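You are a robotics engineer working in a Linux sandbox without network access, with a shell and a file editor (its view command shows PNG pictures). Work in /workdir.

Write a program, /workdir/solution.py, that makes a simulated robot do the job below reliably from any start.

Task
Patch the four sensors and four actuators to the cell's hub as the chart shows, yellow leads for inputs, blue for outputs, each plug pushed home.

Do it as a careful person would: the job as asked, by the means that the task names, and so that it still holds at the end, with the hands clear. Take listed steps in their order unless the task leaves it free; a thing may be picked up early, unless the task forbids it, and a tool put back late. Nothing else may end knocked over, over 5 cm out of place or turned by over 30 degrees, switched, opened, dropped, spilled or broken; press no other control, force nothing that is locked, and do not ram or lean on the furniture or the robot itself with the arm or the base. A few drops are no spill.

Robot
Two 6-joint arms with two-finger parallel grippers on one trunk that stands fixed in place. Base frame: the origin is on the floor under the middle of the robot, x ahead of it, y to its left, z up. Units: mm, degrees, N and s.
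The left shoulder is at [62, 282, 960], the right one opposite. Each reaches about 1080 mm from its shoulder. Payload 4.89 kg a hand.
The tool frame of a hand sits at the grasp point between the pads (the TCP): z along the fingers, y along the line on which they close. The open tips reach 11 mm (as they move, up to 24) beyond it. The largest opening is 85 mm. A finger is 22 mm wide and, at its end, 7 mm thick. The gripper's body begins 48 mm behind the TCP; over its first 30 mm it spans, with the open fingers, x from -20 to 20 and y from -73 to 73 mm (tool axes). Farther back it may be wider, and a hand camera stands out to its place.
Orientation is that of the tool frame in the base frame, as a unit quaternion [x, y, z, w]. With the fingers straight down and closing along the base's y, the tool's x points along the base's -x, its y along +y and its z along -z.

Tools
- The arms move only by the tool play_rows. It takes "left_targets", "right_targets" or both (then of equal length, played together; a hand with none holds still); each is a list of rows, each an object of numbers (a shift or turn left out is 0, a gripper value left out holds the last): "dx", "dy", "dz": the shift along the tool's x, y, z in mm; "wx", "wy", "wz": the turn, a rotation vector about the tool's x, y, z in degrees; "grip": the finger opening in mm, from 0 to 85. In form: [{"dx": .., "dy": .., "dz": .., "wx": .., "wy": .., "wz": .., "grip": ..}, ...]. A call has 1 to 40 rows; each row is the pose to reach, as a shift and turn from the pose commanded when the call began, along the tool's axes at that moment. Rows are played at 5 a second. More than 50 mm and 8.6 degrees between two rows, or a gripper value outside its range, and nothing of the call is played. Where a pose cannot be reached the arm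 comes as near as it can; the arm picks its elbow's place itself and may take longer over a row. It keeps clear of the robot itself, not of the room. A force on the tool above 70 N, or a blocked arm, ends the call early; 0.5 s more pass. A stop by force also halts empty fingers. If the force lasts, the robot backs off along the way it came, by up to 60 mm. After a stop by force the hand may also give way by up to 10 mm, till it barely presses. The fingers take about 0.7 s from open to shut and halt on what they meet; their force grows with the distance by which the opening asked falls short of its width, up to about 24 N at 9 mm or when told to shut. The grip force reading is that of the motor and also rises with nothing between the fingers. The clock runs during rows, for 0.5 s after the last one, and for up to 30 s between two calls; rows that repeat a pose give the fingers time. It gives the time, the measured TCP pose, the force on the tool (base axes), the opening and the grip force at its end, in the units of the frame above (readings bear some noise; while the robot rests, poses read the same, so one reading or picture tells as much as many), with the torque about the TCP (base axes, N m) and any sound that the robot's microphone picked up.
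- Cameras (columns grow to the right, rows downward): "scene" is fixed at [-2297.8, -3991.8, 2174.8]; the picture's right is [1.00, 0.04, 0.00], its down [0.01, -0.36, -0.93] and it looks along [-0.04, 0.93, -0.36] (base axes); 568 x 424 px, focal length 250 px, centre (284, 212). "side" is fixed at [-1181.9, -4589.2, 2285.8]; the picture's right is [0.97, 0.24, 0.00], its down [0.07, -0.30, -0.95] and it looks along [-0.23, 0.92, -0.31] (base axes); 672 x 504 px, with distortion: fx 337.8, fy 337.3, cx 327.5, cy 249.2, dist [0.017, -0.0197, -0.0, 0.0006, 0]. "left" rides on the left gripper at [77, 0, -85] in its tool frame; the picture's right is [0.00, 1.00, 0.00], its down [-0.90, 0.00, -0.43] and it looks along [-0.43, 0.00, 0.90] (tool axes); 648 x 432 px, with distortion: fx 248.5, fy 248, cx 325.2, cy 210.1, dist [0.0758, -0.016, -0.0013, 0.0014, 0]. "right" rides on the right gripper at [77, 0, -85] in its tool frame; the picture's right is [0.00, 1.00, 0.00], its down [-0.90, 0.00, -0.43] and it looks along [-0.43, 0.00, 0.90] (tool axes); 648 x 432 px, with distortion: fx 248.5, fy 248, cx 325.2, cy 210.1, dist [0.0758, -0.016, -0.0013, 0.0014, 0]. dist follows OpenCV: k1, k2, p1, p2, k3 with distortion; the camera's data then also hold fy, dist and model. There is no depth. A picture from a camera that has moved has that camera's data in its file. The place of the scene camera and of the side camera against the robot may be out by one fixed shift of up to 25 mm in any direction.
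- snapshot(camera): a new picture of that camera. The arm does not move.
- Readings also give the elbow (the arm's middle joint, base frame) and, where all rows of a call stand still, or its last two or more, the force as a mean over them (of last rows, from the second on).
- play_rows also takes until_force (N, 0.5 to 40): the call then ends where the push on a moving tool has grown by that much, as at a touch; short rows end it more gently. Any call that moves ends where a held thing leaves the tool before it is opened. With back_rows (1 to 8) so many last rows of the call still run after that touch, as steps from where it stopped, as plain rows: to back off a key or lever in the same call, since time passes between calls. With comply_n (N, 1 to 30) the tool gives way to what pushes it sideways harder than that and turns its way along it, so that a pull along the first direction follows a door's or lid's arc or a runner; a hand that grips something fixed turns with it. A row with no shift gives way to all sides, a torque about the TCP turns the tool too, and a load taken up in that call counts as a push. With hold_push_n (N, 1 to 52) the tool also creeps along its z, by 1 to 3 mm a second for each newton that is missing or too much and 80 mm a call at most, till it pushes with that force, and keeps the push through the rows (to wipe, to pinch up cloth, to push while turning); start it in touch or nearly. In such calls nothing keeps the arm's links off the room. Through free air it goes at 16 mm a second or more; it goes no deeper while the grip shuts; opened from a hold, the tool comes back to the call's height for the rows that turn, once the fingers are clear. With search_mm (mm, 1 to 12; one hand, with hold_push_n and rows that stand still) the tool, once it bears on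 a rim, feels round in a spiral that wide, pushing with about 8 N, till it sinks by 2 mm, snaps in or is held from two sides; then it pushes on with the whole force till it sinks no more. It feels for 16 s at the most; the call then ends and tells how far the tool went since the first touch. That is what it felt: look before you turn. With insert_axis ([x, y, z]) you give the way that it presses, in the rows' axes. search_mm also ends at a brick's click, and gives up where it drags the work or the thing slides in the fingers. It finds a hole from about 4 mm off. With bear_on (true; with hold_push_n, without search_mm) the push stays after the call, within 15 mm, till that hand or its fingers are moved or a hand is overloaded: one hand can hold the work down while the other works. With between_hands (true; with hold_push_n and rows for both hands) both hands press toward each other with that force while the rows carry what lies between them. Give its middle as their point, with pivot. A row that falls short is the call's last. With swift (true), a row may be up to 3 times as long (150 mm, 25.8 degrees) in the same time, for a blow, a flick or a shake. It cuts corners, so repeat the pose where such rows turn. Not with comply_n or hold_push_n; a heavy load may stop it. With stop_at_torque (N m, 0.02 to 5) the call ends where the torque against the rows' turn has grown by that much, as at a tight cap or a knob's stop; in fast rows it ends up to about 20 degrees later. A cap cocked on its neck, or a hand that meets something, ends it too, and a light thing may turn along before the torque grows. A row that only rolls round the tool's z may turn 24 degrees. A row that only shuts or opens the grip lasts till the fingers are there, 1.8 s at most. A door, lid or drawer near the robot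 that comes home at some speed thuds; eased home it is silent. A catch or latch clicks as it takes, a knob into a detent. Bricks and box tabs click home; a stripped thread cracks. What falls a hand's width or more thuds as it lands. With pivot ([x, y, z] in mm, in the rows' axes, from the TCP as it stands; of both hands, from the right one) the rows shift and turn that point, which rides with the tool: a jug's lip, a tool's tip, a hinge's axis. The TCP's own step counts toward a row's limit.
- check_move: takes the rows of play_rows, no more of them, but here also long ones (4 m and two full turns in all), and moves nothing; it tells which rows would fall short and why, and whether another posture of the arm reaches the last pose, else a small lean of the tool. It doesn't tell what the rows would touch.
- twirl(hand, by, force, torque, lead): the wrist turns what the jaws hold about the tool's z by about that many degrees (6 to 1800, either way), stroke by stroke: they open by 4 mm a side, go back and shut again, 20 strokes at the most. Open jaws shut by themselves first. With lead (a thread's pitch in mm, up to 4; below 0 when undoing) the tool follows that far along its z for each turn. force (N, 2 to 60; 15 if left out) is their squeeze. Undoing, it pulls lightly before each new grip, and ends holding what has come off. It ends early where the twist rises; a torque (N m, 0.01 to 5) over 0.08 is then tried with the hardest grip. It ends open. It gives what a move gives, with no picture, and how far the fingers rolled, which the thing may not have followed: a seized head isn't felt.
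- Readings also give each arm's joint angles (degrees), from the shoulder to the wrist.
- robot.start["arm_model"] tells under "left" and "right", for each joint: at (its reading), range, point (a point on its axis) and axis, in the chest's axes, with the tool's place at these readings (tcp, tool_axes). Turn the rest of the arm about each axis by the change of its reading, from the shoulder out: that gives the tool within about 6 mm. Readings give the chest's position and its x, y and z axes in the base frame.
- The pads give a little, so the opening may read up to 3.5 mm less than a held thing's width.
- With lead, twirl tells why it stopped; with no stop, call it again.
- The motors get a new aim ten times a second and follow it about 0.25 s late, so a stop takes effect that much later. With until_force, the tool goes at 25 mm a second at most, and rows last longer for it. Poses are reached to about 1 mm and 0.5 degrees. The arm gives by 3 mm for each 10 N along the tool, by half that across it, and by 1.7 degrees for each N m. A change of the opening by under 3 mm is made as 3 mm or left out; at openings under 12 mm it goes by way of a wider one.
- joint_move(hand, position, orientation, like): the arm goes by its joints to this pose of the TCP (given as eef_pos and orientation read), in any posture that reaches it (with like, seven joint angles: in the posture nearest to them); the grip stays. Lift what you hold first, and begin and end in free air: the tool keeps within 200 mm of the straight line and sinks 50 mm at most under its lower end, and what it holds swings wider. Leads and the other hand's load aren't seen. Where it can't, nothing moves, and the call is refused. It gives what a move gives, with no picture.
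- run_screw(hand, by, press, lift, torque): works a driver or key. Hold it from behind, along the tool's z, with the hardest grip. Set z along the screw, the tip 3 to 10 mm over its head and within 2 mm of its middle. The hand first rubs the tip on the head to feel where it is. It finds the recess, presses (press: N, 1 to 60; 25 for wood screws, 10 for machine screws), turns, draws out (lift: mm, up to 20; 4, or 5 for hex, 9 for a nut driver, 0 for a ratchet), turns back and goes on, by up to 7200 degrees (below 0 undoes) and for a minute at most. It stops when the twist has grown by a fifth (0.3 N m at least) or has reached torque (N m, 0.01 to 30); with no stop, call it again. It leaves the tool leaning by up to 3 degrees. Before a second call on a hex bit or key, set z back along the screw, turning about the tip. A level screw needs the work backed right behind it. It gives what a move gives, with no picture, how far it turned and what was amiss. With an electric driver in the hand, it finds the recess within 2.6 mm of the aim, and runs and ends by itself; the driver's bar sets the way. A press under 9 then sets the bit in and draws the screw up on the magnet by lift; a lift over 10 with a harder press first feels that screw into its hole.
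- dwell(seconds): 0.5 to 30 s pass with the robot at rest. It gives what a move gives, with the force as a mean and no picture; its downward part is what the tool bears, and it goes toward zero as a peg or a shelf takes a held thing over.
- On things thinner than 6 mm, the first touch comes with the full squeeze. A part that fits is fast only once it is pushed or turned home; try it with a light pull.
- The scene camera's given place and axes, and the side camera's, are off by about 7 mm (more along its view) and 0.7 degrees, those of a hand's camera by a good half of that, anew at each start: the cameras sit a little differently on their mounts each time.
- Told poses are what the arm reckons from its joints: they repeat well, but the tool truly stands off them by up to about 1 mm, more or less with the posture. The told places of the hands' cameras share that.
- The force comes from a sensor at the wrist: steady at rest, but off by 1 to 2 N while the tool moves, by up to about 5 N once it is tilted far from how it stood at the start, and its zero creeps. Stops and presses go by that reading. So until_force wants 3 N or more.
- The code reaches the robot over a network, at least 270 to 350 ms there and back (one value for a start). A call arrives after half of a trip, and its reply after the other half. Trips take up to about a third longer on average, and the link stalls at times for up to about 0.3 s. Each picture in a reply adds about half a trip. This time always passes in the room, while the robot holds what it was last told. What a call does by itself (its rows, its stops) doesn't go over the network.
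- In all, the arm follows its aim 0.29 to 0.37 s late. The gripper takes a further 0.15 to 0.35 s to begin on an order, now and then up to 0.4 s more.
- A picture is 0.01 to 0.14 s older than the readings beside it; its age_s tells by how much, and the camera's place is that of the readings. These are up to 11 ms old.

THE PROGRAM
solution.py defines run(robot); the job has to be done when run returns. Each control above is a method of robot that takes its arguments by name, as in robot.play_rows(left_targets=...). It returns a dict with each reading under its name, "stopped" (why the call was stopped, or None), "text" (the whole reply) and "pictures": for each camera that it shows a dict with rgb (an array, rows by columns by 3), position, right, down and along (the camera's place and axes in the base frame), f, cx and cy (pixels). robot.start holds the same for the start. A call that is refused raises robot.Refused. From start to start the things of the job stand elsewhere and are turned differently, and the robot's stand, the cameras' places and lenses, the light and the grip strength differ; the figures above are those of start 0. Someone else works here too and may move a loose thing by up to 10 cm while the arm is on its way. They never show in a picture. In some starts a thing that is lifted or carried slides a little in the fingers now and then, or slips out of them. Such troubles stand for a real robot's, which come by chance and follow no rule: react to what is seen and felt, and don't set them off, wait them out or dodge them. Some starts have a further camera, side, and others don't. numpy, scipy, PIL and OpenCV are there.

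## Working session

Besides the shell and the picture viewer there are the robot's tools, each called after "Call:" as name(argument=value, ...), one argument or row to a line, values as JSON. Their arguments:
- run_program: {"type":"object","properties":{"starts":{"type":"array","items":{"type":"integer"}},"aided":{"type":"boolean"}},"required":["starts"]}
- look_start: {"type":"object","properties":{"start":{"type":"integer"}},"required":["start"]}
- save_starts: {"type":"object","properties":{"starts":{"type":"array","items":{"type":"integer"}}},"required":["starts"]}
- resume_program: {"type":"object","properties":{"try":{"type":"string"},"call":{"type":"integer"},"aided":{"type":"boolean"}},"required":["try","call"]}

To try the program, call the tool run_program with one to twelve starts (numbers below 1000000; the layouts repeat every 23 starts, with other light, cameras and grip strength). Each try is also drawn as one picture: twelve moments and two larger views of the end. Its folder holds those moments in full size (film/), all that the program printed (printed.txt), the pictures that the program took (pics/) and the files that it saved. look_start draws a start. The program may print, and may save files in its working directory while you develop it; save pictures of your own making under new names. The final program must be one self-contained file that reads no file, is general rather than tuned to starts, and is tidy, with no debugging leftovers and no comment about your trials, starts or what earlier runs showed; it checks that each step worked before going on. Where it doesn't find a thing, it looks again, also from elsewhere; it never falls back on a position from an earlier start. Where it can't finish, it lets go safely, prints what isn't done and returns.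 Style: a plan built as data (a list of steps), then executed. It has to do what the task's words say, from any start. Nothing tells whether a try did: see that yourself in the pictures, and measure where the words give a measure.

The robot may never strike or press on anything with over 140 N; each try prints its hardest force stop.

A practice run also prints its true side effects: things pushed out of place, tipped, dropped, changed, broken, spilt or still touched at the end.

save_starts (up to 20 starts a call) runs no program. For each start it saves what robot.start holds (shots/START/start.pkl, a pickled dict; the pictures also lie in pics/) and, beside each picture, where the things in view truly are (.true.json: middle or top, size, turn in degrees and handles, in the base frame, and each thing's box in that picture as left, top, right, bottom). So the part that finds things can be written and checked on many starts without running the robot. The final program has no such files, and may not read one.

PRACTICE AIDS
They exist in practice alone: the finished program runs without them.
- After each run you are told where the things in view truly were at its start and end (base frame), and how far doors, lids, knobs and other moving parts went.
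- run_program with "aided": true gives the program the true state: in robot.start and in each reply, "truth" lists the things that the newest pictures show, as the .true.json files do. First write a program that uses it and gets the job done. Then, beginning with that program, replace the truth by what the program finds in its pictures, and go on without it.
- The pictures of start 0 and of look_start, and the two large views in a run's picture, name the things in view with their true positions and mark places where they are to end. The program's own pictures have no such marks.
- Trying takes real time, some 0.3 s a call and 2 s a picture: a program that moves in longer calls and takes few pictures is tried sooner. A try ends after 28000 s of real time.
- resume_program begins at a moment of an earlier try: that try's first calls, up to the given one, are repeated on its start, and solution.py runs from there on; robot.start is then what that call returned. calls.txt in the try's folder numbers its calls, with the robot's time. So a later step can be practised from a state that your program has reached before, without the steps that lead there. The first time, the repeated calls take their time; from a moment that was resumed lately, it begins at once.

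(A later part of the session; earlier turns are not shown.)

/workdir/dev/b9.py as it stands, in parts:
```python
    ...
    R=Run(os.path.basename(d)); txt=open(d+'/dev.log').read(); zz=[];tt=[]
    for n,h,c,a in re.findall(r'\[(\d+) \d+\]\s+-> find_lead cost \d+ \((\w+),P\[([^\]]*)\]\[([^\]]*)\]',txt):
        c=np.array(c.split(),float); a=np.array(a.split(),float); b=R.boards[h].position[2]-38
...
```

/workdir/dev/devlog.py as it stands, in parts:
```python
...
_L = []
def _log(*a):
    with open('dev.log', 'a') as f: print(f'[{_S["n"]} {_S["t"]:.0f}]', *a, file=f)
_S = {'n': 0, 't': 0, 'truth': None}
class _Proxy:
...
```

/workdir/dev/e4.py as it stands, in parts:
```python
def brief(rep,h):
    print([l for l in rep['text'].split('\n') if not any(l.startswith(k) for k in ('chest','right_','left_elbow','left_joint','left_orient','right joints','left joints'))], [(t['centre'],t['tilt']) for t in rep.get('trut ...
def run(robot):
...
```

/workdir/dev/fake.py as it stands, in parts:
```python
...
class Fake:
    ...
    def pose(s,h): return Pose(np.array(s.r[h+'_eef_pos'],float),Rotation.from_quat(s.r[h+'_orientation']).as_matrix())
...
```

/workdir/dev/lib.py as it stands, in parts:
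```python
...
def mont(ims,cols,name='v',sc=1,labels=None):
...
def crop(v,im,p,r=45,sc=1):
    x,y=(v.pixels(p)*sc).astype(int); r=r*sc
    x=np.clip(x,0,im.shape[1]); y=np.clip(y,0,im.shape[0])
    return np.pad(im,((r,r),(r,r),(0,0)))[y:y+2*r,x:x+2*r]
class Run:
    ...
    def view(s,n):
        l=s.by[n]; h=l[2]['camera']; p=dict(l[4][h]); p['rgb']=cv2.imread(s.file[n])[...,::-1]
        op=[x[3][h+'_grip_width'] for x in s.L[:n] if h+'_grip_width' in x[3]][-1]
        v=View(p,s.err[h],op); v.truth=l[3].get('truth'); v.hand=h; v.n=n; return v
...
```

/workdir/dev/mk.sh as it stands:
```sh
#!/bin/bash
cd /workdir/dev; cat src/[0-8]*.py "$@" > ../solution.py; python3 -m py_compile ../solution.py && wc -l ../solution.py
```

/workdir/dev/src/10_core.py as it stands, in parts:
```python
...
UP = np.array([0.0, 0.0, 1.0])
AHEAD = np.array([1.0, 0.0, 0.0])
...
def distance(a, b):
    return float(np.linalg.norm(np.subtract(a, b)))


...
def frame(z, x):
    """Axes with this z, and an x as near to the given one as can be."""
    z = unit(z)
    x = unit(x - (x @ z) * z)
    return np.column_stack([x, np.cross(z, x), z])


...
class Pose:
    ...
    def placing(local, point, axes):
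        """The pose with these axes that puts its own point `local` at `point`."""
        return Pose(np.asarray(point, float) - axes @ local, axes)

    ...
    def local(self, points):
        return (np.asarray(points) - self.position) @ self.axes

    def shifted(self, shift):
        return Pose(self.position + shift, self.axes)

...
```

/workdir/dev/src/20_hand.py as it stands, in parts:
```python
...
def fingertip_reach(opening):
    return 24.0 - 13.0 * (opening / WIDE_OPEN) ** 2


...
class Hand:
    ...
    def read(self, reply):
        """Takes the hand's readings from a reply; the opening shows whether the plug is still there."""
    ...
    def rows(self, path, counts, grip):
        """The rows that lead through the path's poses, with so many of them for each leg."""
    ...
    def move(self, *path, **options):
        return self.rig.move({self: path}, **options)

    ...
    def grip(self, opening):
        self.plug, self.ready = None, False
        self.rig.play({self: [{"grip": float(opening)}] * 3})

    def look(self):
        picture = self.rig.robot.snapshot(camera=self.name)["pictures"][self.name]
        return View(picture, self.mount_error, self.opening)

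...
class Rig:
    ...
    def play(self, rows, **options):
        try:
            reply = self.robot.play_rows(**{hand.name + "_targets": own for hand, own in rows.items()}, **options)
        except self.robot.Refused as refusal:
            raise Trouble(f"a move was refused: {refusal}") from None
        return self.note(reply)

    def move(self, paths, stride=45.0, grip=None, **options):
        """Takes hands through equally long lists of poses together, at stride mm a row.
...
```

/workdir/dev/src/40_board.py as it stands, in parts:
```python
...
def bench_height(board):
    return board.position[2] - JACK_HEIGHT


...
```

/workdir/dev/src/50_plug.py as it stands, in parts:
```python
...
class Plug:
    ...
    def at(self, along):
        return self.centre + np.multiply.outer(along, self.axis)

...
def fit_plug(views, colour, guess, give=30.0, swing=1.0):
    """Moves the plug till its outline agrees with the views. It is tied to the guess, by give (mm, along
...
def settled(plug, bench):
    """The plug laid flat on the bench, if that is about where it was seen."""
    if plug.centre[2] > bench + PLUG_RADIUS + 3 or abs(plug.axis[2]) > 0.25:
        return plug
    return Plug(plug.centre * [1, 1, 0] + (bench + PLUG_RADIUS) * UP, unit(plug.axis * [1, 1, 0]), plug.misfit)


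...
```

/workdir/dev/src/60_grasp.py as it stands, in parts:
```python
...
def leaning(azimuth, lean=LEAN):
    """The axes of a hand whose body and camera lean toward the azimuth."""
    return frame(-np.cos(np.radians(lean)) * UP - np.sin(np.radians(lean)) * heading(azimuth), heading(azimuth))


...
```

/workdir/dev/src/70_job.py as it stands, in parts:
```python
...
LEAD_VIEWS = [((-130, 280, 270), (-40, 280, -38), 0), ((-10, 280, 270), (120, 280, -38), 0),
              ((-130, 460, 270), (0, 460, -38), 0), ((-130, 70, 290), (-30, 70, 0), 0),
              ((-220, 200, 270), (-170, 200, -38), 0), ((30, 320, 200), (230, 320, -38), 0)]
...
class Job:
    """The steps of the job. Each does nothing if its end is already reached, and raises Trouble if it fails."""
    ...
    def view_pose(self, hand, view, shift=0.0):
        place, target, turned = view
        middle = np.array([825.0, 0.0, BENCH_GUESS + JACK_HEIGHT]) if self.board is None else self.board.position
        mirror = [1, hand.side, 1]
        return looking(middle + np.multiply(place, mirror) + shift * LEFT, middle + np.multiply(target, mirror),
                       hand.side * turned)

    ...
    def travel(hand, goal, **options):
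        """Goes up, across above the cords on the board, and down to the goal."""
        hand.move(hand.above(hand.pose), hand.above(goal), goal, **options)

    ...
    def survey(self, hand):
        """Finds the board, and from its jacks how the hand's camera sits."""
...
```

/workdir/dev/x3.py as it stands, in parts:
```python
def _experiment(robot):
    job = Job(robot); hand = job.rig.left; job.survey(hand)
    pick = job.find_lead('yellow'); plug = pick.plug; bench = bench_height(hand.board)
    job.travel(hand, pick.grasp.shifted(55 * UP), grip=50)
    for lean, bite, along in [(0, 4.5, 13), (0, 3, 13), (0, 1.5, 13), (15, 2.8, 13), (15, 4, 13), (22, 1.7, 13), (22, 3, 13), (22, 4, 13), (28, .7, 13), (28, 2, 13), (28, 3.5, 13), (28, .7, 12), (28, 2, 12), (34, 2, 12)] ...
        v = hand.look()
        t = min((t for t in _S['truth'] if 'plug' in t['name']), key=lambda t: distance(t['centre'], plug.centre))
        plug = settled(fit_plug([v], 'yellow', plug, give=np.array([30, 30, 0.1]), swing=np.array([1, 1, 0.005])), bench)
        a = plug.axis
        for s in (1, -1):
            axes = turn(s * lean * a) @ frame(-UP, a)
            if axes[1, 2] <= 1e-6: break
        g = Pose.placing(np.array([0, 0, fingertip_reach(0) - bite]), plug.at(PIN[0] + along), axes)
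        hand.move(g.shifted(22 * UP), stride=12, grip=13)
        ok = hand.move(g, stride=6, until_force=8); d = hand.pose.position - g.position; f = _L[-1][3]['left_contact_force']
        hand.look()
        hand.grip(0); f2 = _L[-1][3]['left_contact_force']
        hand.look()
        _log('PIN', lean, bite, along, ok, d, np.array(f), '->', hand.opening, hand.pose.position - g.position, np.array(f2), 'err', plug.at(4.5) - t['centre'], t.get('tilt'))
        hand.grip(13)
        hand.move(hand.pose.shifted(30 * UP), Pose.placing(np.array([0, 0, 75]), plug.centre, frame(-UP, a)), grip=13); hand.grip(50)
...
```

```bash
cd /workdir/dev; for d in ../runs/026*; do echo $d; grep -E "PLACE|== TASK patch|\-> find_lead" $d/dev.log | sed -E 's/== TASK patch .* True/OK/; s/== TASK .* False [^:]*: /FAIL /; s/-> find_lead //; s/P\[[^m]*m[0-9.]*,Pose\[[^]]*\]//; s/ +/ /g; s/^\[[0-9 ]*\]//' | tr '\n' ' ' | sed 's/OK/OK\n/g' | cut -c1-420; done
```

```text
../runs/026_start117
 cost 7 (left,r0,[ 0. -0.4 -0.9],5.50)  PLACE [-94.6 196.4 -32.5]  cost 30 (left,r1,[ 0. -0.2 -1. ],13.00)  FAIL the fingers didn't get the lead  cost 6 (left,r1,[ 0. 0. -1.],13.00)  OK
   cost 7 (right,r7,[-0. 0.4 -0.9],5.50)  PLACE [ -72.6 -197.9 -32.5]  cost 41 (right,r0,[-0. 0.4 -0.9],5.50)  FAIL a move was stopped: stopped in row 5 (right hand): the held thing left the tool; the commanded pose is now the measured one  cost 7 (right,r7,[ 0. 0. -1.],13.00)  OK
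   cost 27 (left,r-1,[-0. -0.4 -0.9],5.50)  PLACE [-67.2 194.6 -32.5]  FAIL no loose yellow lead is in sight and in reach  cost 7 (left,r18,[ 0. 0. -1.],13.00)  OK
   cost 9 (right,r-0,[ 0. 0.4 -0.9],5.50)  FAIL the fingers didn't get the lead  cost 8 (right,r31,[ 0. 0. -1.],13.00)  OK
   FAIL no loose yellow lead is in sight and in reach  cost 48 (left,r3,[ 0. -0.2 -1. ],13.00)  FAIL the fingers didn't get the lead  cost 46 (left,r65,[ 0. 0. -1.],3.40)  OK
   cost 44 (right,r35,[-0.3 0.4 -0.9],5.50)  FAIL the fingers didn't get the lead  cost 9 (right,r32,[ 0. 0. -1.],13.00)  OK
   cost 10 (left,r10,[ 0.1 -0.4 -0.9],5.50)  FAIL the fingers didn't get the lead  cost 55 (left,r12,[ 0.1 -0.5 -0.9],5.50)  FAIL the fingers didn't get the lead  cost 59 (left,r-4,[-0. -0.2 -1. ],13.00)  FAIL the plug lies nearer to the board than it seemed  cost 65 (left,r18,[ 0.1 -0.4 -0.9],5.50)  FAIL the fingers didn't get the lead  cost 68 (left,r162,[ 0. 0. -1.],3.40)  OK
   FAIL no loose blue lead is in sight and in reach  cost 51 (right,r-1,[ 0. 0.5 -0.9],5.50)  FAIL the fingers didn't get the lead  cost 68 (right,r0,[-0. 0.5 -0.9],5.50)  FAIL the fingers didn't get the lead  cost 84 (right,r-0,[ 0. 0.5 -0.9],5.50)  FAIL the fingers didn't get the lead  cost 100 (right,r1,[-0. 0.5 -0.9],5.50)  FAIL the fingers didn't get the lead  cost 116 (right,r-0,[ 0. 0.5 -0.9],5.50)  FAIL the f
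../runs/026_start119
 cost 8 (left,r-2,[-0. -0.4 -0.9],5.50)  PLACE [-44.5 202. -32.5]  cost 33 (left,r28,[ 0. 0. -1.],3.40)  OK
   cost 8 (right,r2,[-0. 0.4 -0.9],5.50)  PLACE [-104.5 -194.3 -32.5]  cost 41 (right,r-2,[ 0. 0.4 -0.9],5.50)  FAIL a move was stopped: stopped in row 17 (right hand): the held thing left the tool; the commanded pose is now the measured one  OK
   cost 19 (left,r9,[ 0.1 -0.4 -0.9],5.50)  PLACE [-99.2 197.8 -32.5]  FAIL no loose yellow lead is in sight and in reach  cost 6 (left,r-1,[ 0. 0. -1.],13.00)  OK
   cost 19 (right,r1,[-0. 0.4 -0.9],5.50)  PLACE [ -88.9 -199.6 -32.5]  cost 43 (right,r-8,[ 0. 0.4 -0.9],5.50)  FAIL the fingers didn't get the lead  cost 7 (right,r-4,[ 0. 0. -1.],13.00)  OK
   cost 7 (left,r24,[ 0.2 -0.3 -0.9],5.50)  PLACE [-99.1 197.5 -32.5]  cost 28 (left,r4,[ 0. -0.2 -1. ],13.00)  FAIL the fingers didn't get the lead  cost 6 (left,r-3,[ 0. 0. -1.],13.00)  OK
   cost 25 (right,r-8,[ 0.1 0.4 -0.9],5.50)  FAIL the fingers didn't get the lead  cost 7 (right,r-6,[ 0. 0. -1.],13.00)  OK
   cost 9 (left,r17,[-0.1 -0.4 -0.9],5.50)  FAIL the fingers didn't get the lead  cost 30 (left,r-153,[ 0.1 -0.2 -1. ],13.00)  OK
   cost 41 (right,r-8,[ 0.1 0.4 -0.9],5.50)  FAIL the fingers didn't get the lead  cost 54 (right,r167,[ 0. 0. -1.],3.40)  OK
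  
../runs/026_start122
 cost 5 (left,r1,[ 0. -0.4 -0.9],5.50)  PLACE [-95. 197.1 -32.5]  cost 39 (left,r4,[ 0. -0.3 -1. ],5.50)  OK
   cost 10 (right,r-9,[ 0.1 0.4 -0.9],5.50)  PLACE [ -43.5 -203.8 -32.5]  cost 40 (right,r-13,[ 0.1 0.4 -0.9],5.50)  OK
   cost 17 (left,r-0,[-0. -0.4 -0.9],5.50)  PLACE [-33.4 197.9 -32.5]  cost 40 (left,r30,[ 0. 0. -1.],3.40)  OK
   cost 1 (right,r-135,[-0.1 0.4 -0.9],5.50)  FAIL the plug no longer lies where it was seen  cost 6 (right,r-2,[ 0. 0. -1.],13.00)  OK
   cost 30 (left,r-2,[-0. -0.4 -0.9],5.50)  PLACE [-32.6 202.7 -32.5]  cost 36 (left,r-6,[-0. -0.4 -0.9],5.50)  OK
   cost 27 (right,r-1,[ 0. 0.4 -0.9],5.50)  PLACE [ -45.9 -202.9 -32.5]  cost 38 (right,r-10,[ 0.1 0.4 -0.9],5.50)  FAIL a move was stopped: stopped in row 17 (right hand): the held thing left the tool; the commanded pose is now the measured one  OK
   cost 37 (left,r6,[ 0. -0.4 -0.9],5.50)  PLACE [-81.2 195.3 -32.5]  cost 18 (left,r38,[ 0.1 -0.1 -1. ],13.00)  OK
   cost 36 (right,r1,[-0. 0.4 -0.9],5.50)  PLACE [ -73.1 -199.5 -32.5]  cost 38 (right,r-28,[ 0. 0. -1.],3.40)  OK
  
../runs/026_start130
 cost 7 (left,r1,[ 0. -0.4 -0.9],5.50)  PLACE [-78.7 202.6 -32.5]  cost 42 (left,r12,[ 0. 0. -1.],3.40)  OK
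   cost 1 (right,r-6,[ 0. 0.4 -0.9],5.50)  PLACE [ -65.6 -195.8 -32.5]  cost 45 (right,r-4,[ 0. 0.5 -0.9],5.50)  OK
   cost 17 (left,r1,[ 0. -0.4 -0.9],5.50)  PLACE [-52.3 198.9 -32.5]  cost 41 (left,r12,[-0.1 -0.4 -0.9],5.50)  FAIL the fingers didn't get the lead  cost 9 (left,r1,[ 0. 0. -1.],13.00)  OK
   cost 16 (right,r-1,[ 0. 0.4 -0.9],5.50)  PLACE [ -42.5 -203.9 -32.5]  cost 38 (right,r-10,[ 0.1 0.4 -0.9],5.50)  OK
   cost 28 (left,r0,[ 0. -0.4 -0.9],5.50)  PLACE [-63.6 200.9 -32.5]  cost 34 (left,r52,[ 0. 0. -1.],3.40)  OK
   cost 26 (right,r-2,[ 0. 0.4 -0.9],5.50)  PLACE [ -83.4 -201. -32.5]  cost 46 (right,r-16,[ 0.1 0.5 -0.9],5.50)  FAIL the fingers didn't get the lead  cost 6 (right,r-4,[ 0. 0. -1.],13.00)  OK
   FAIL no loose yellow lead is in sight and in reach  cost 25 (left,r102,[ 0. -0.1 -1. ],13.00)  FAIL the plug no longer lies where it was seen  FAIL no loose yellow lead is in sight and in reach  cost 39 (left,r104,[ 0.2 -0.1 -1. ],13.00)  FAIL the plug no longer lies where it was seen  FAIL no loose yellow lead is in sight and in reach  FAIL no loose yellow lead is in sight and in reach  FAIL no loose yellow lead 
   cost 51 (right,r149,[ 0.2 0.4 -0.9],5.50)  PLACE [ -90.7 -200.8 -32.5]  FAIL no loose blue lead is in sight and in reach  cost 6 (right,r16,[ 0. 0. -1.],13.00)  OK
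  grep: warning: stray \ before -
grep: warning: stray \ before -
grep: warning: stray \ before -
grep: warning: stray \ before -
```

```bash
cd /workdir/dev; python3 - <<'E'
from lib import *
import re
ims=[]
for name in ('026_start117','026_start119'):
    R=Run(name); lines=open(R.dir+'/dev.log').read().split('\n')
    for i,l in enumerate(lines):
        if "didn't get the lead" in l:
            f=[x for x in lines[:i] if '-> find_lead' in x][-1]
            if '13.00' not in f: continue
            n=int(f[1:].split()[0]); h='left' if 'left' in f else 'right'
            P=np.array(re.search(r'P\[(.*?)\]',f)[1].split(),float)
            print(name,n,f[20:140],R.boards[h].local(P))
            for k in range(n+3,n+7):
                r=R.by[k][3]
                if R.by[k][1]!='snapshot': print('    ',k,r[h+'_eef_pos'],r[h+'_grip_width'],r[h+'_contact_force'],str(r['stopped'])[:20])
            v=R.view(n+2); ims.append(crop(v,v.rgb,P,110)[::-1,::-1])
mont(ims,4,sc=1.4)
E
```

```text
026_start117 55 ad cost 30 (left,P[723.6 209.8 747.3][-96. -28.   0.]m0.11,Pose[723.5 213.4 767.6]r1,[ 0.  -0.2 -1. ],13.00) [-102.89  200.55  -32.46]
     58 [722.3, 223.0, 821.4] 19.9 [0.1, 0.1, 0.8] None
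     59 [723.5, 213.4, 789.3] 19.9 [0.8, 0.0, 0.8] None
     60 [723.7, 212.6, 776.7] 19.9 [-0.6, -0.4, 2.0] stopped in row 4 (le
     61 [723.7, 212.6, 776.8] 19.9 [-0.2, -0.8, 0.9] None
026_start117 485 lead cost 48 (left,P[720.3 209.9 747.3][-95. -31.   0.]m0.10,Pose[720.1 213.5 767.6]r3,[ 0.  -0.2 -1. ],13.00) [-106.19  200.65  -32.46]
     489 [718.9, 222.9, 821.4] 20.3 [0.2, -0.9, 0.3] None
     490 [720.9, 211.9, 789.8] 20.3 [-0.3, -0.8, 0.4] None
     491 [720.9, 212.2, 777.2] 20.3 [-0.2, -0.6, 1.3] stopped in row 4 (leTraceback (most recent call last):
  File "<stdin>", line 16, in <module>
  File "/workdir/dev/lib.py", line 49, in view
    l=s.by[n]; h=l[2]['camera']; p=dict(l[4][h]); p['rgb']=cv2.imread(s.file[n])[...,::-1]
                 ~~~~^^^^^^^^^^
KeyError: 'camera'
```

View /workdir/view/v.png

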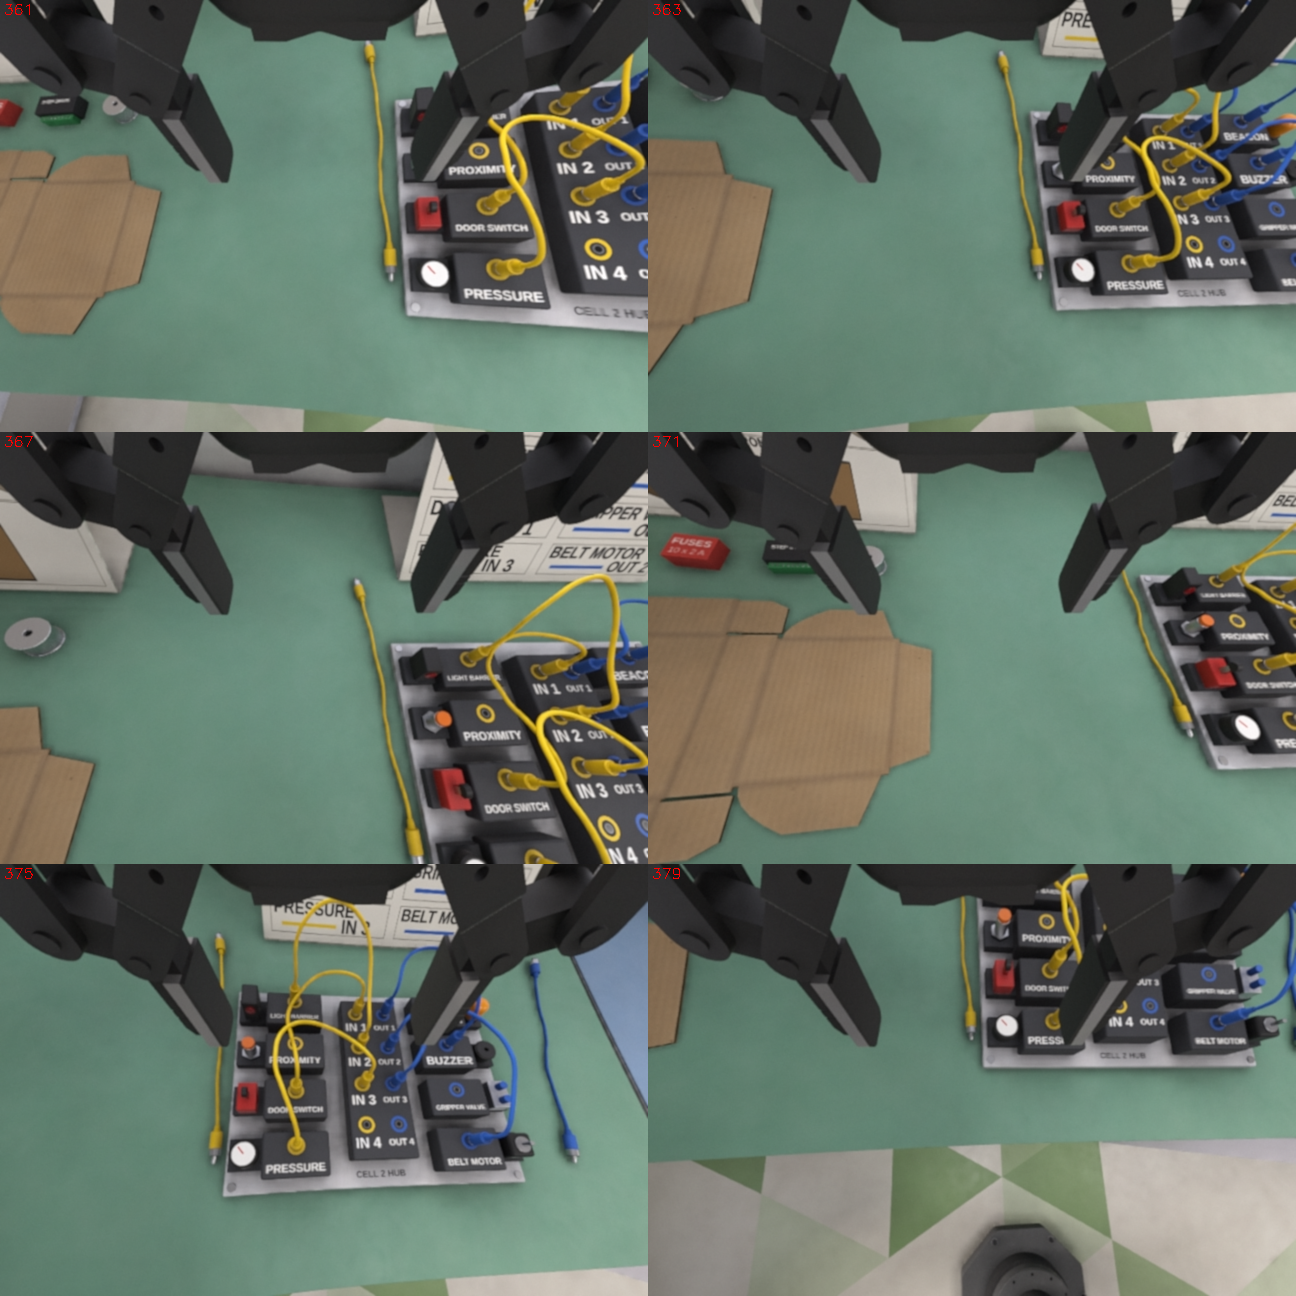

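```bash
cd /workdir/dev; cat > x4.py <<'E'
def _experiment(robot):
    job = Job(robot); hand = job.rig.left; job.survey(hand); bench = bench_height(hand.board)
    rng = np.random.default_rng(1)
    def plugs():
        hand.look(); return [t for t in _S['truth'] if t['name'] == 'yellow plug']
    hand.move(job.view_pose(hand, LEAD_VIEWS[0]))
    near = sorted((np.array(t['centre']) for t in plugs() if t['centre'][0] > 900), key=lambda c: c[1])
    near = sorted((np.array(t['centre']) for t in plugs() if t['centre'][0] < 800), key=lambda c: -c[1])
    for trial, (k, along, way, off) in enumerate([(0, -19, 0, 0), (0, 0, 0, 0), (0, -40, 0, 0), (1, -19, 0, 5), (1, -40, 25, 0), (1, 0, 90, -6), (2, -40, 90, -6), (2, -19, 90, -6), (2, -19, 15, 5), (3, -19, 0, 7), (3, -45, 0, 7), (3, 0, 0, 7)]):
        c = near[k]
        job.travel(hand, Pose.placing(np.array([0, 0, 95]), c, frame(-UP, -AHEAD)), grip=60)
        t = min(plugs(), key=lambda t: distance(t['centre'], c)); v = hand.look()
        plug = settled(fit_plug([v], 'yellow', Plug(np.array(t['centre']) + 4.5 * AHEAD, -AHEAD), give=np.array([30, 30, 0.1]), swing=np.array([1, 1, 0.005])), bench)
        out = np.cross(plug.axis, UP)
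        g = Pose.placing(np.array([0, 0, fingertip_reach(0)]), plug.at(along) + off * out, leaning(np.degrees(np.arctan2(out[1], out[0])), 5))
        hand.move(g.shifted(25 * UP), grip=0); hand.grip(0)
        hand.move(g.shifted(-7 * UP), stride=6, until_force=3); z0 = hand.pose.position[2] - g.position[2] + 6.5
        d = 30 * (np.cos(np.radians(way)) * plug.axis + np.sin(np.radians(way)) * out)
        p0 = hand.pose
        job.rig.play({hand: hand.rows([hand.pose.shifted(d)], [8], None)}, hold_push_n=4)
        f = _L[-1][3]['left_contact_force']; went = hand.pose.position - p0.position
        hand.move(hand.pose.shifted(40 * UP)); hand.move(Pose.placing(np.array([0, 0, 95]), c, frame(-UP, -AHEAD)), grip=60)
        t2 = min(plugs(), key=lambda u: distance(u['centre'], t['centre'] + d / 2)); near[k] = np.array(t2['centre'])
        _log('DRAG', along, way, off, 'touch', round(z0, 1), 'went', went, np.array(f), 'plug', np.subtract(t2['centre'], t['centre']), plug.axis * 100)
def run(robot):
    try: _experiment(_Proxy(robot))
    except Exception: print(_tb.format_exc()[-200:]); _log(_tb.format_exc())
    j = _S['job']
    _pk.dump((_L, {h.name: h.mount_error for h in j.rig.hands}, {h.name: h.board and (h.board.position, h.board.axes) for h in j.rig.hands}), open('log.pkl', 'wb'))
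E
./mk.sh devlog.py x4.py
```

```text
1583 ../solution.py
```

Call:
run_program(
  starts=[116],
  aided=true,
)

```text
start 116: the program ran to its end; ended at 246 s after 136 calls; force stops 0; side effects: none; picture: runs/027_start116/film.png
truly, at the start (base frame, mm): yellow lead middle [815.0, 132.0, 743.0]; yellow plug middle [659.0, 123.0, 746.0], turned -86.0 degrees; yellow plug middle [972.0, 143.0, 746.0], turned -86.0 degrees; yellow lead middle [843.0, 173.0, 743.0]; yellow plug middle [687.0, 162.0, 746.0], turned -86.0 degrees; yellow plug middle [999.0, 186.0, 746.0], turned -86.0 degrees; yellow lead middle [791.0, 262.0, 744.0]; yellow plug middle [641.0, 216.0, 746.0], turned -73.0 degrees; yellow plug middle [940.0, 310.0, 747.0], turned -72.0 degrees; yellow lead middle [862.0, 296.0, 743.0]; yellow plug middle [713.0, 344.0, 746.0], turned -108.0 degrees; yellow plug middle [1011.0, 249.0, 746.0], turned -108.0 degrees; blue lead middle [804.0, -303.0, 743.0]; blue plug middle [648.0, -307.0, 746.0], turned -89.0 degrees; blue plug middle [961.0, -300.0, 746.0], turned -89.0 degrees; blue lead middle [886.0, -460.0, 745.0]
truly, at the end (base frame, mm): yellow lead middle [761.0, 132.0, 743.0]; yellow plug middle [605.0, 116.0, 747.0], turned -83.0 degrees; yellow plug middle [917.0, 150.0, 747.0], turned -84.0 degrees; yellow lead middle [888.0, 224.0, 743.0]; yellow plug middle [748.0, 153.0, 747.0], turned -63.0 degrees; yellow plug middle [1028.0, 294.0, 747.0], turned -67.0 degrees; yellow lead middle [742.0, 249.0, 746.0]; yellow plug middle [587.0, 222.0, 746.0], turned 101.0 degrees; yellow plug middle [893.0, 289.0, 747.0], turned 108.0 degrees; yellow lead middle [781.0, 306.0, 743.0]; yellow plug middle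 [635.0, 361.0, 747.0], turned -113.0 degrees; yellow plug middle [933.0, 264.0, 747.0], turned -101.0 degrees; blue lead middle [804.0, -303.0, 743.0]; blue plug middle [648.0, -307.0, 746.0], turned -89.0 degrees; blue plug middle [961.0, -300.0, 746.0], turned -89.0 degrees; blue lead middle [886.0, -460.0, 745.0]
```

```bash
cd /workdir/dev; grep -E "DRAG|Error|Trouble" ../runs/027*/dev.log | cut -c1-200
```

```text
[26 42] DRAG -19 0 0 touch 10.5 went [-27.8   9.3   3.6] [ 3.8 -1.   6.7] plug [-23.   7.   1.] [-95.6  29.4   0. ]
[36 61] DRAG 0 0 0 touch 14.2 went [-28.6   6.1  -0.2] [1.9 0.2 2.8] plug [-12.   2.   0.] [-97.3  23.3   0. ]
[46 81] DRAG -40 0 0 touch 5.1 went [-28.9   6.8  -0.1] [1.2 0.2 2.7] plug [-29.   7.   0.] [-97.5  22.4   0. ]
[56 99] DRAG -19 0 5 touch 10.3 went [-27.5 -11.3   0.4] [2.1 0.5 4.5] plug [-26.  -7.   0.] [-92.7 -37.5   0. ]
[66 117] DRAG -40 25 0 touch 5.1 went [-29.3   3.9  -0.3] [2.4 0.1 4.8] plug [-25.   5.  -1.] [-95.6 -29.4   0. ]
[76 135] DRAG 0 90 -6 touch 14.5 went [-4.8 28.9 -1.2] [-1.5  0.6  2.1] plug [-3. 15.  0.] [-98.7 -16.3   0. ]
[86 154] DRAG -40 90 -6 touch 5.5 went [-1.9 28.3 -0.5] [ 0.7 -2.6  6.3] plug [21. 11.  1.] [-99.8  -6.6   0. ]
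[96 172] DRAG -19 90 -6 touch 13.0 went [ -7.   28.3 -10.9] [-0.3  0.   0.9] plug [40. -8.  0.] [-97.4 -22.9   0. ]
[106 190] DRAG -19 15 5 touch 10.2 went [-28.6  -5.3   2.7] [3.7 0.5 5.8] plug [-17.  -5.   0.] [-90.8 -41.9   0. ]
[116 208] DRAG -19 0 7 touch 9.8 went [-27.8  -2.5   3.4] [4.1 1.1 6.8] plug [-16.  -2.   1.] [-99.7  -8.    0. ]
[126 227] DRAG -45 0 7 touch 4.4 went [-28.7  -2.8  -0.4] [2.6 0.8 5. ] plug [-29.  -3.   0.] [-99.5  -9.8   0. ]
[136 246] DRAG 0 0 7 touch 13.4 went [-29.9  -3.1   0. ] [2.3 0.7 3.3] plug [-9. -2.  0.] [-99.5  -9.5   0. ]
```

```bash
cd /workdir/dev; ls; cat mk.sh; wc -l src/*.py; cat src/60_grasp.py
```

```text
a1.py
a10.py
a11.py
a12.py
a13.py
a14.py
a2.py
a3.py
a4.py
a5.py
a6.py
a7.py
a8.py
a9.py
b1.py
b10.py
b11.py
b12.py
b13.py
b14.py
b2.py
b3.py
b4.py
b5.py
b6.py
b7.py
b8.py
b9.py
base.py
cal8_0.pkl
cal8_1.pkl
cal8_13.pkl
cal8_17.pkl
cal8_18.pkl
cal8_2.pkl
cal8_20.pkl
cal8_21.pkl
cal8_22.pkl
cal8_3.pkl
cal8_6.pkl
cal8_8.pkl
cam.py
charts.pkl
devlog.py
e1.py
e2.py
e3.py
e4.py
e5.py
e6.py
endview.py
f1.py
fake.py
faults.py
force.py
kin.py
lib.py
mk.sh
q1.py
q10.py
q11.py
q2.py
q3.py
q4.py
q5.py
q6.py
q7.py
q8.py
q9.py
show.py
src
src_022
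sum.sh
sum2.sh
sv.py
t1.py
x1.py
x2.py
x3.py
x4.py
#!/bin/bash
cd /workdir/dev; cat src/[0-8]*.py "$@" > ../solution.py; python3 -m py_compile ../solution.py && wc -l ../solution.py
  112 src/10_core.py
  206 src/20_hand.py
   77 src/30_view.py
  103 src/40_board.py
  107 src/45_chart.py
  207 src/50_plug.py
  127 src/60_grasp.py
  472 src/70_job.py
   59 src/80_plan.py
 1470 total


# ---------------------------------------------------------------- grasps

# An upright plug is held by a leaning hand, so that its cord passes beside the palm.
LEAN = 35.0
HOLD_POINT = np.array([-3.0, 0.0, 14.0])
HOLD_ABOVE_MIDDLE = 2.5
PASS_OPENING, CATCH_OPENING = 26.0, 44.0
# What stands in a hand's way, as boxes (middle, half size) in the board's frame.
OBSTACLES = np.array([[(-6, 0, -36), (140, 182, 4)],
                      [(0, 0, -17), (122, 143, 17)],
                      [(22, 161, 0), (100, 16, 34)],
                      [(-100, 161, -15), (20, 16, 19)],
                      [(0, -161, 0), (122, 15, 34)],
                      [(330, 0, 0), (145, 240, 60)],
                      [(345, 0, 150), (130, 240, 150)],
                      [(400, 0, 150), (110, 900, 190)]], float)


@dataclass
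class Pinch:
    """A way to take a lying lead by a part of this width, with the fingers open so far at first.

    The hand may tilt by (lean, pitch), its fingertips then reaching so far beyond the level of a plug's axis."""
    width: float
    opening: float
    tilts: list


BY_BODY = Pinch(2 * PLUG_RADIUS, 20.0, [(0, 0, 5.0), (-10, 0, 3.3), (10, 0, 3.3), (0, 15, 2.4), (0, 30, 0.0)])
BY_CORD = Pinch(2 * CORD_RADIUS, 20.0, [(0, 0, 5.0)])
BY_PIN = Pinch(5.5, 13.0, [(0, 0, 4.5), (-15, 0, 3.4), (15, 0, 3.4), (-22, 0, 2.4), (22, 0, 2.4),
                           (-28, 0, 1.8), (28, 0, 1.8)])


def leaning(azimuth, lean=LEAN):
    """The axes of a hand whose body and camera lean toward the azimuth."""
    return frame(-np.cos(np.radians(lean)) * UP - np.sin(np.radians(lean)) * heading(azimuth), heading(azimuth))


def swing_onto(start, end):
    """The smallest rotation that takes one direction to another."""
    return turn(unit(np.cross(start, end) + 1e-9) * angle_between(start, end))


def holding(point, azimuth, lean=LEAN):
    return Pose.placing(HOLD_POINT, point, leaning(azimuth, lean))


def upright_grasp(plug, azimuth):
    """The pose that takes a hanging or standing plug from this azimuth, leaning clear of its cord."""
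    lean = LEAN + np.clip(90 - angle_between(plug.axis, heading(azimuth)), 0, 7)
    return Pose.placing(HOLD_POINT, plug.at(-HOLD_ABOVE_MIDDLE), swing_onto(-UP, plug.axis) @ leaning(azimuth, lean))


def backed(grasp, gap):
    """An upright grasp drawn back from the plug, square to its axis."""
    return grasp.shifted(gap * grasp.axes @ leaning(0)[0])


def presenting(plug, point, azimuth):
    """The pose in which a plug, given in the tool's frame, points straight down with its middle at the point."""
    axes = leaning(azimuth)
    return Pose.placing(plug.centre, point, swing_onto(axes @ plug.axis, -UP) @ axes)


def hand_outline(opening):
    """Points all over the fingers and the camera, in the tool frame."""
    lines = [np.linspace(start, end, 9) for part in finger_parts(opening) for start, end in combinations(part, 2)]
    return np.vstack(lines + [grid([65, 98], [-18, 18], [-84, -110]).reshape(-1, 3)])


def intrusion(points, board):
    """How deep the points reach into the things on and behind the board; below zero if they keep clear."""
    return (OBSTACLES[:, 1] - np.abs(board.local(points)[:, None] - OBSTACLES[:, 0])).min(-1).max()


def clearance(points, plugs):
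    """How far the points stay from these plugs."""
    spines = [plug.at(np.arange(-11, 22, 4)) for plug in plugs]
    return min((cdist(points, spine).min() - PLUG_RADIUS for spine in spines), default=np.inf)


def clutter(views, point, axis):
    """The share of the fingertips' places beside this point of a lying lead that other leads take up."""
    spots = grid(np.arange(-12, 13, 4), [-19, -16, -13, -10, 10, 13, 16, 19]) @ [axis, unit(np.cross(UP, axis))]
    return min(sum(view.sample(view.tint(colour), point + spots).mean() for colour in SIDES) for view in views)


def flat_grasps(colour, plug, others, views, board):
    """Ways to take a lying lead from above: by its plug's body, or else by the pin or the cord.

    Each is a cost that grows with what is in the way, a pose and a pinch."""
    bench = bench_height(board)
    others = [other for other in others if 10 < distance(other.centre, plug.centre) < 150]
    places = [(abs(slide) / 2, plug.at(slide), plug.axis, BY_BODY) for slide in (0, -7, 7)]
    places += [(18, plug.at(PIN[0] + 13), plug.axis, BY_PIN)]
    if plug.centre[2] < bench + 10:
        places += [(20 + 2 * n, point + 3.7 * UP, axis, BY_CORD)
                   for n, (point, axis) in enumerate(trace_cord(views, colour, plug, bench + CORD_RADIUS))]
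    for cost, point, axis, pinch in places:
        cost += 100 * clutter(views, point, axis) + 60 * plug.misfit + angle_between(axis, axis * [1, 1, 0]) / 2
        outline = hand_outline(pinch.opening)
        for skew, (lean, pitch, bite) in product([0] if pinch is BY_PIN else [0, -15, 15], pinch.tilts):
            along = turn(skew * UP) @ axis
            axes = turn(lean * along) @ frame(np.cross(along, np.cross(along, UP)), along) @ turn(-pitch * LEFT)
            pose = Pose.placing(np.array([0, 0, fingertip_reach(0) - bite]), point, axes)
            points = pose.world(outline)
            depth = intrusion(points, board)
            if depth < -1:
                crowding = 2 * max(depth + 6, 0) + 5 * max(3 - clearance(points[outline[:, 2] > 0], others), 0)
                yield cost + crowding + (abs(skew) + abs(lean) + pitch) / 2 + abs(pose.roll) / 10, pose, pinch


def catching_azimuth(hand, plug, azimuth):
    """The azimuth nearest to this one from which the hand can take a hanging plug, or None.

    A bent cord tilts the plug, and the hand with it: the hand has to stay beside the cord and on its own side."""
    for aside in sorted(range(-60, 61, 15), key=abs):
        grasp = upright_grasp(plug, azimuth + aside)
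        sideward, _, downward = -UP @ grasp.axes
        if (downward > 0.2 and sideward > 0.6 * downward and hand.side * grasp.axes[1, 2] < 0.1
                and intrusion(grasp.world(hand_outline(CATCH_OPENING)), hand.board) < -10
                and hand.reaches(grasp) and hand.reaches(backed(grasp, 70))):
            return azimuth + aside
    return None
```

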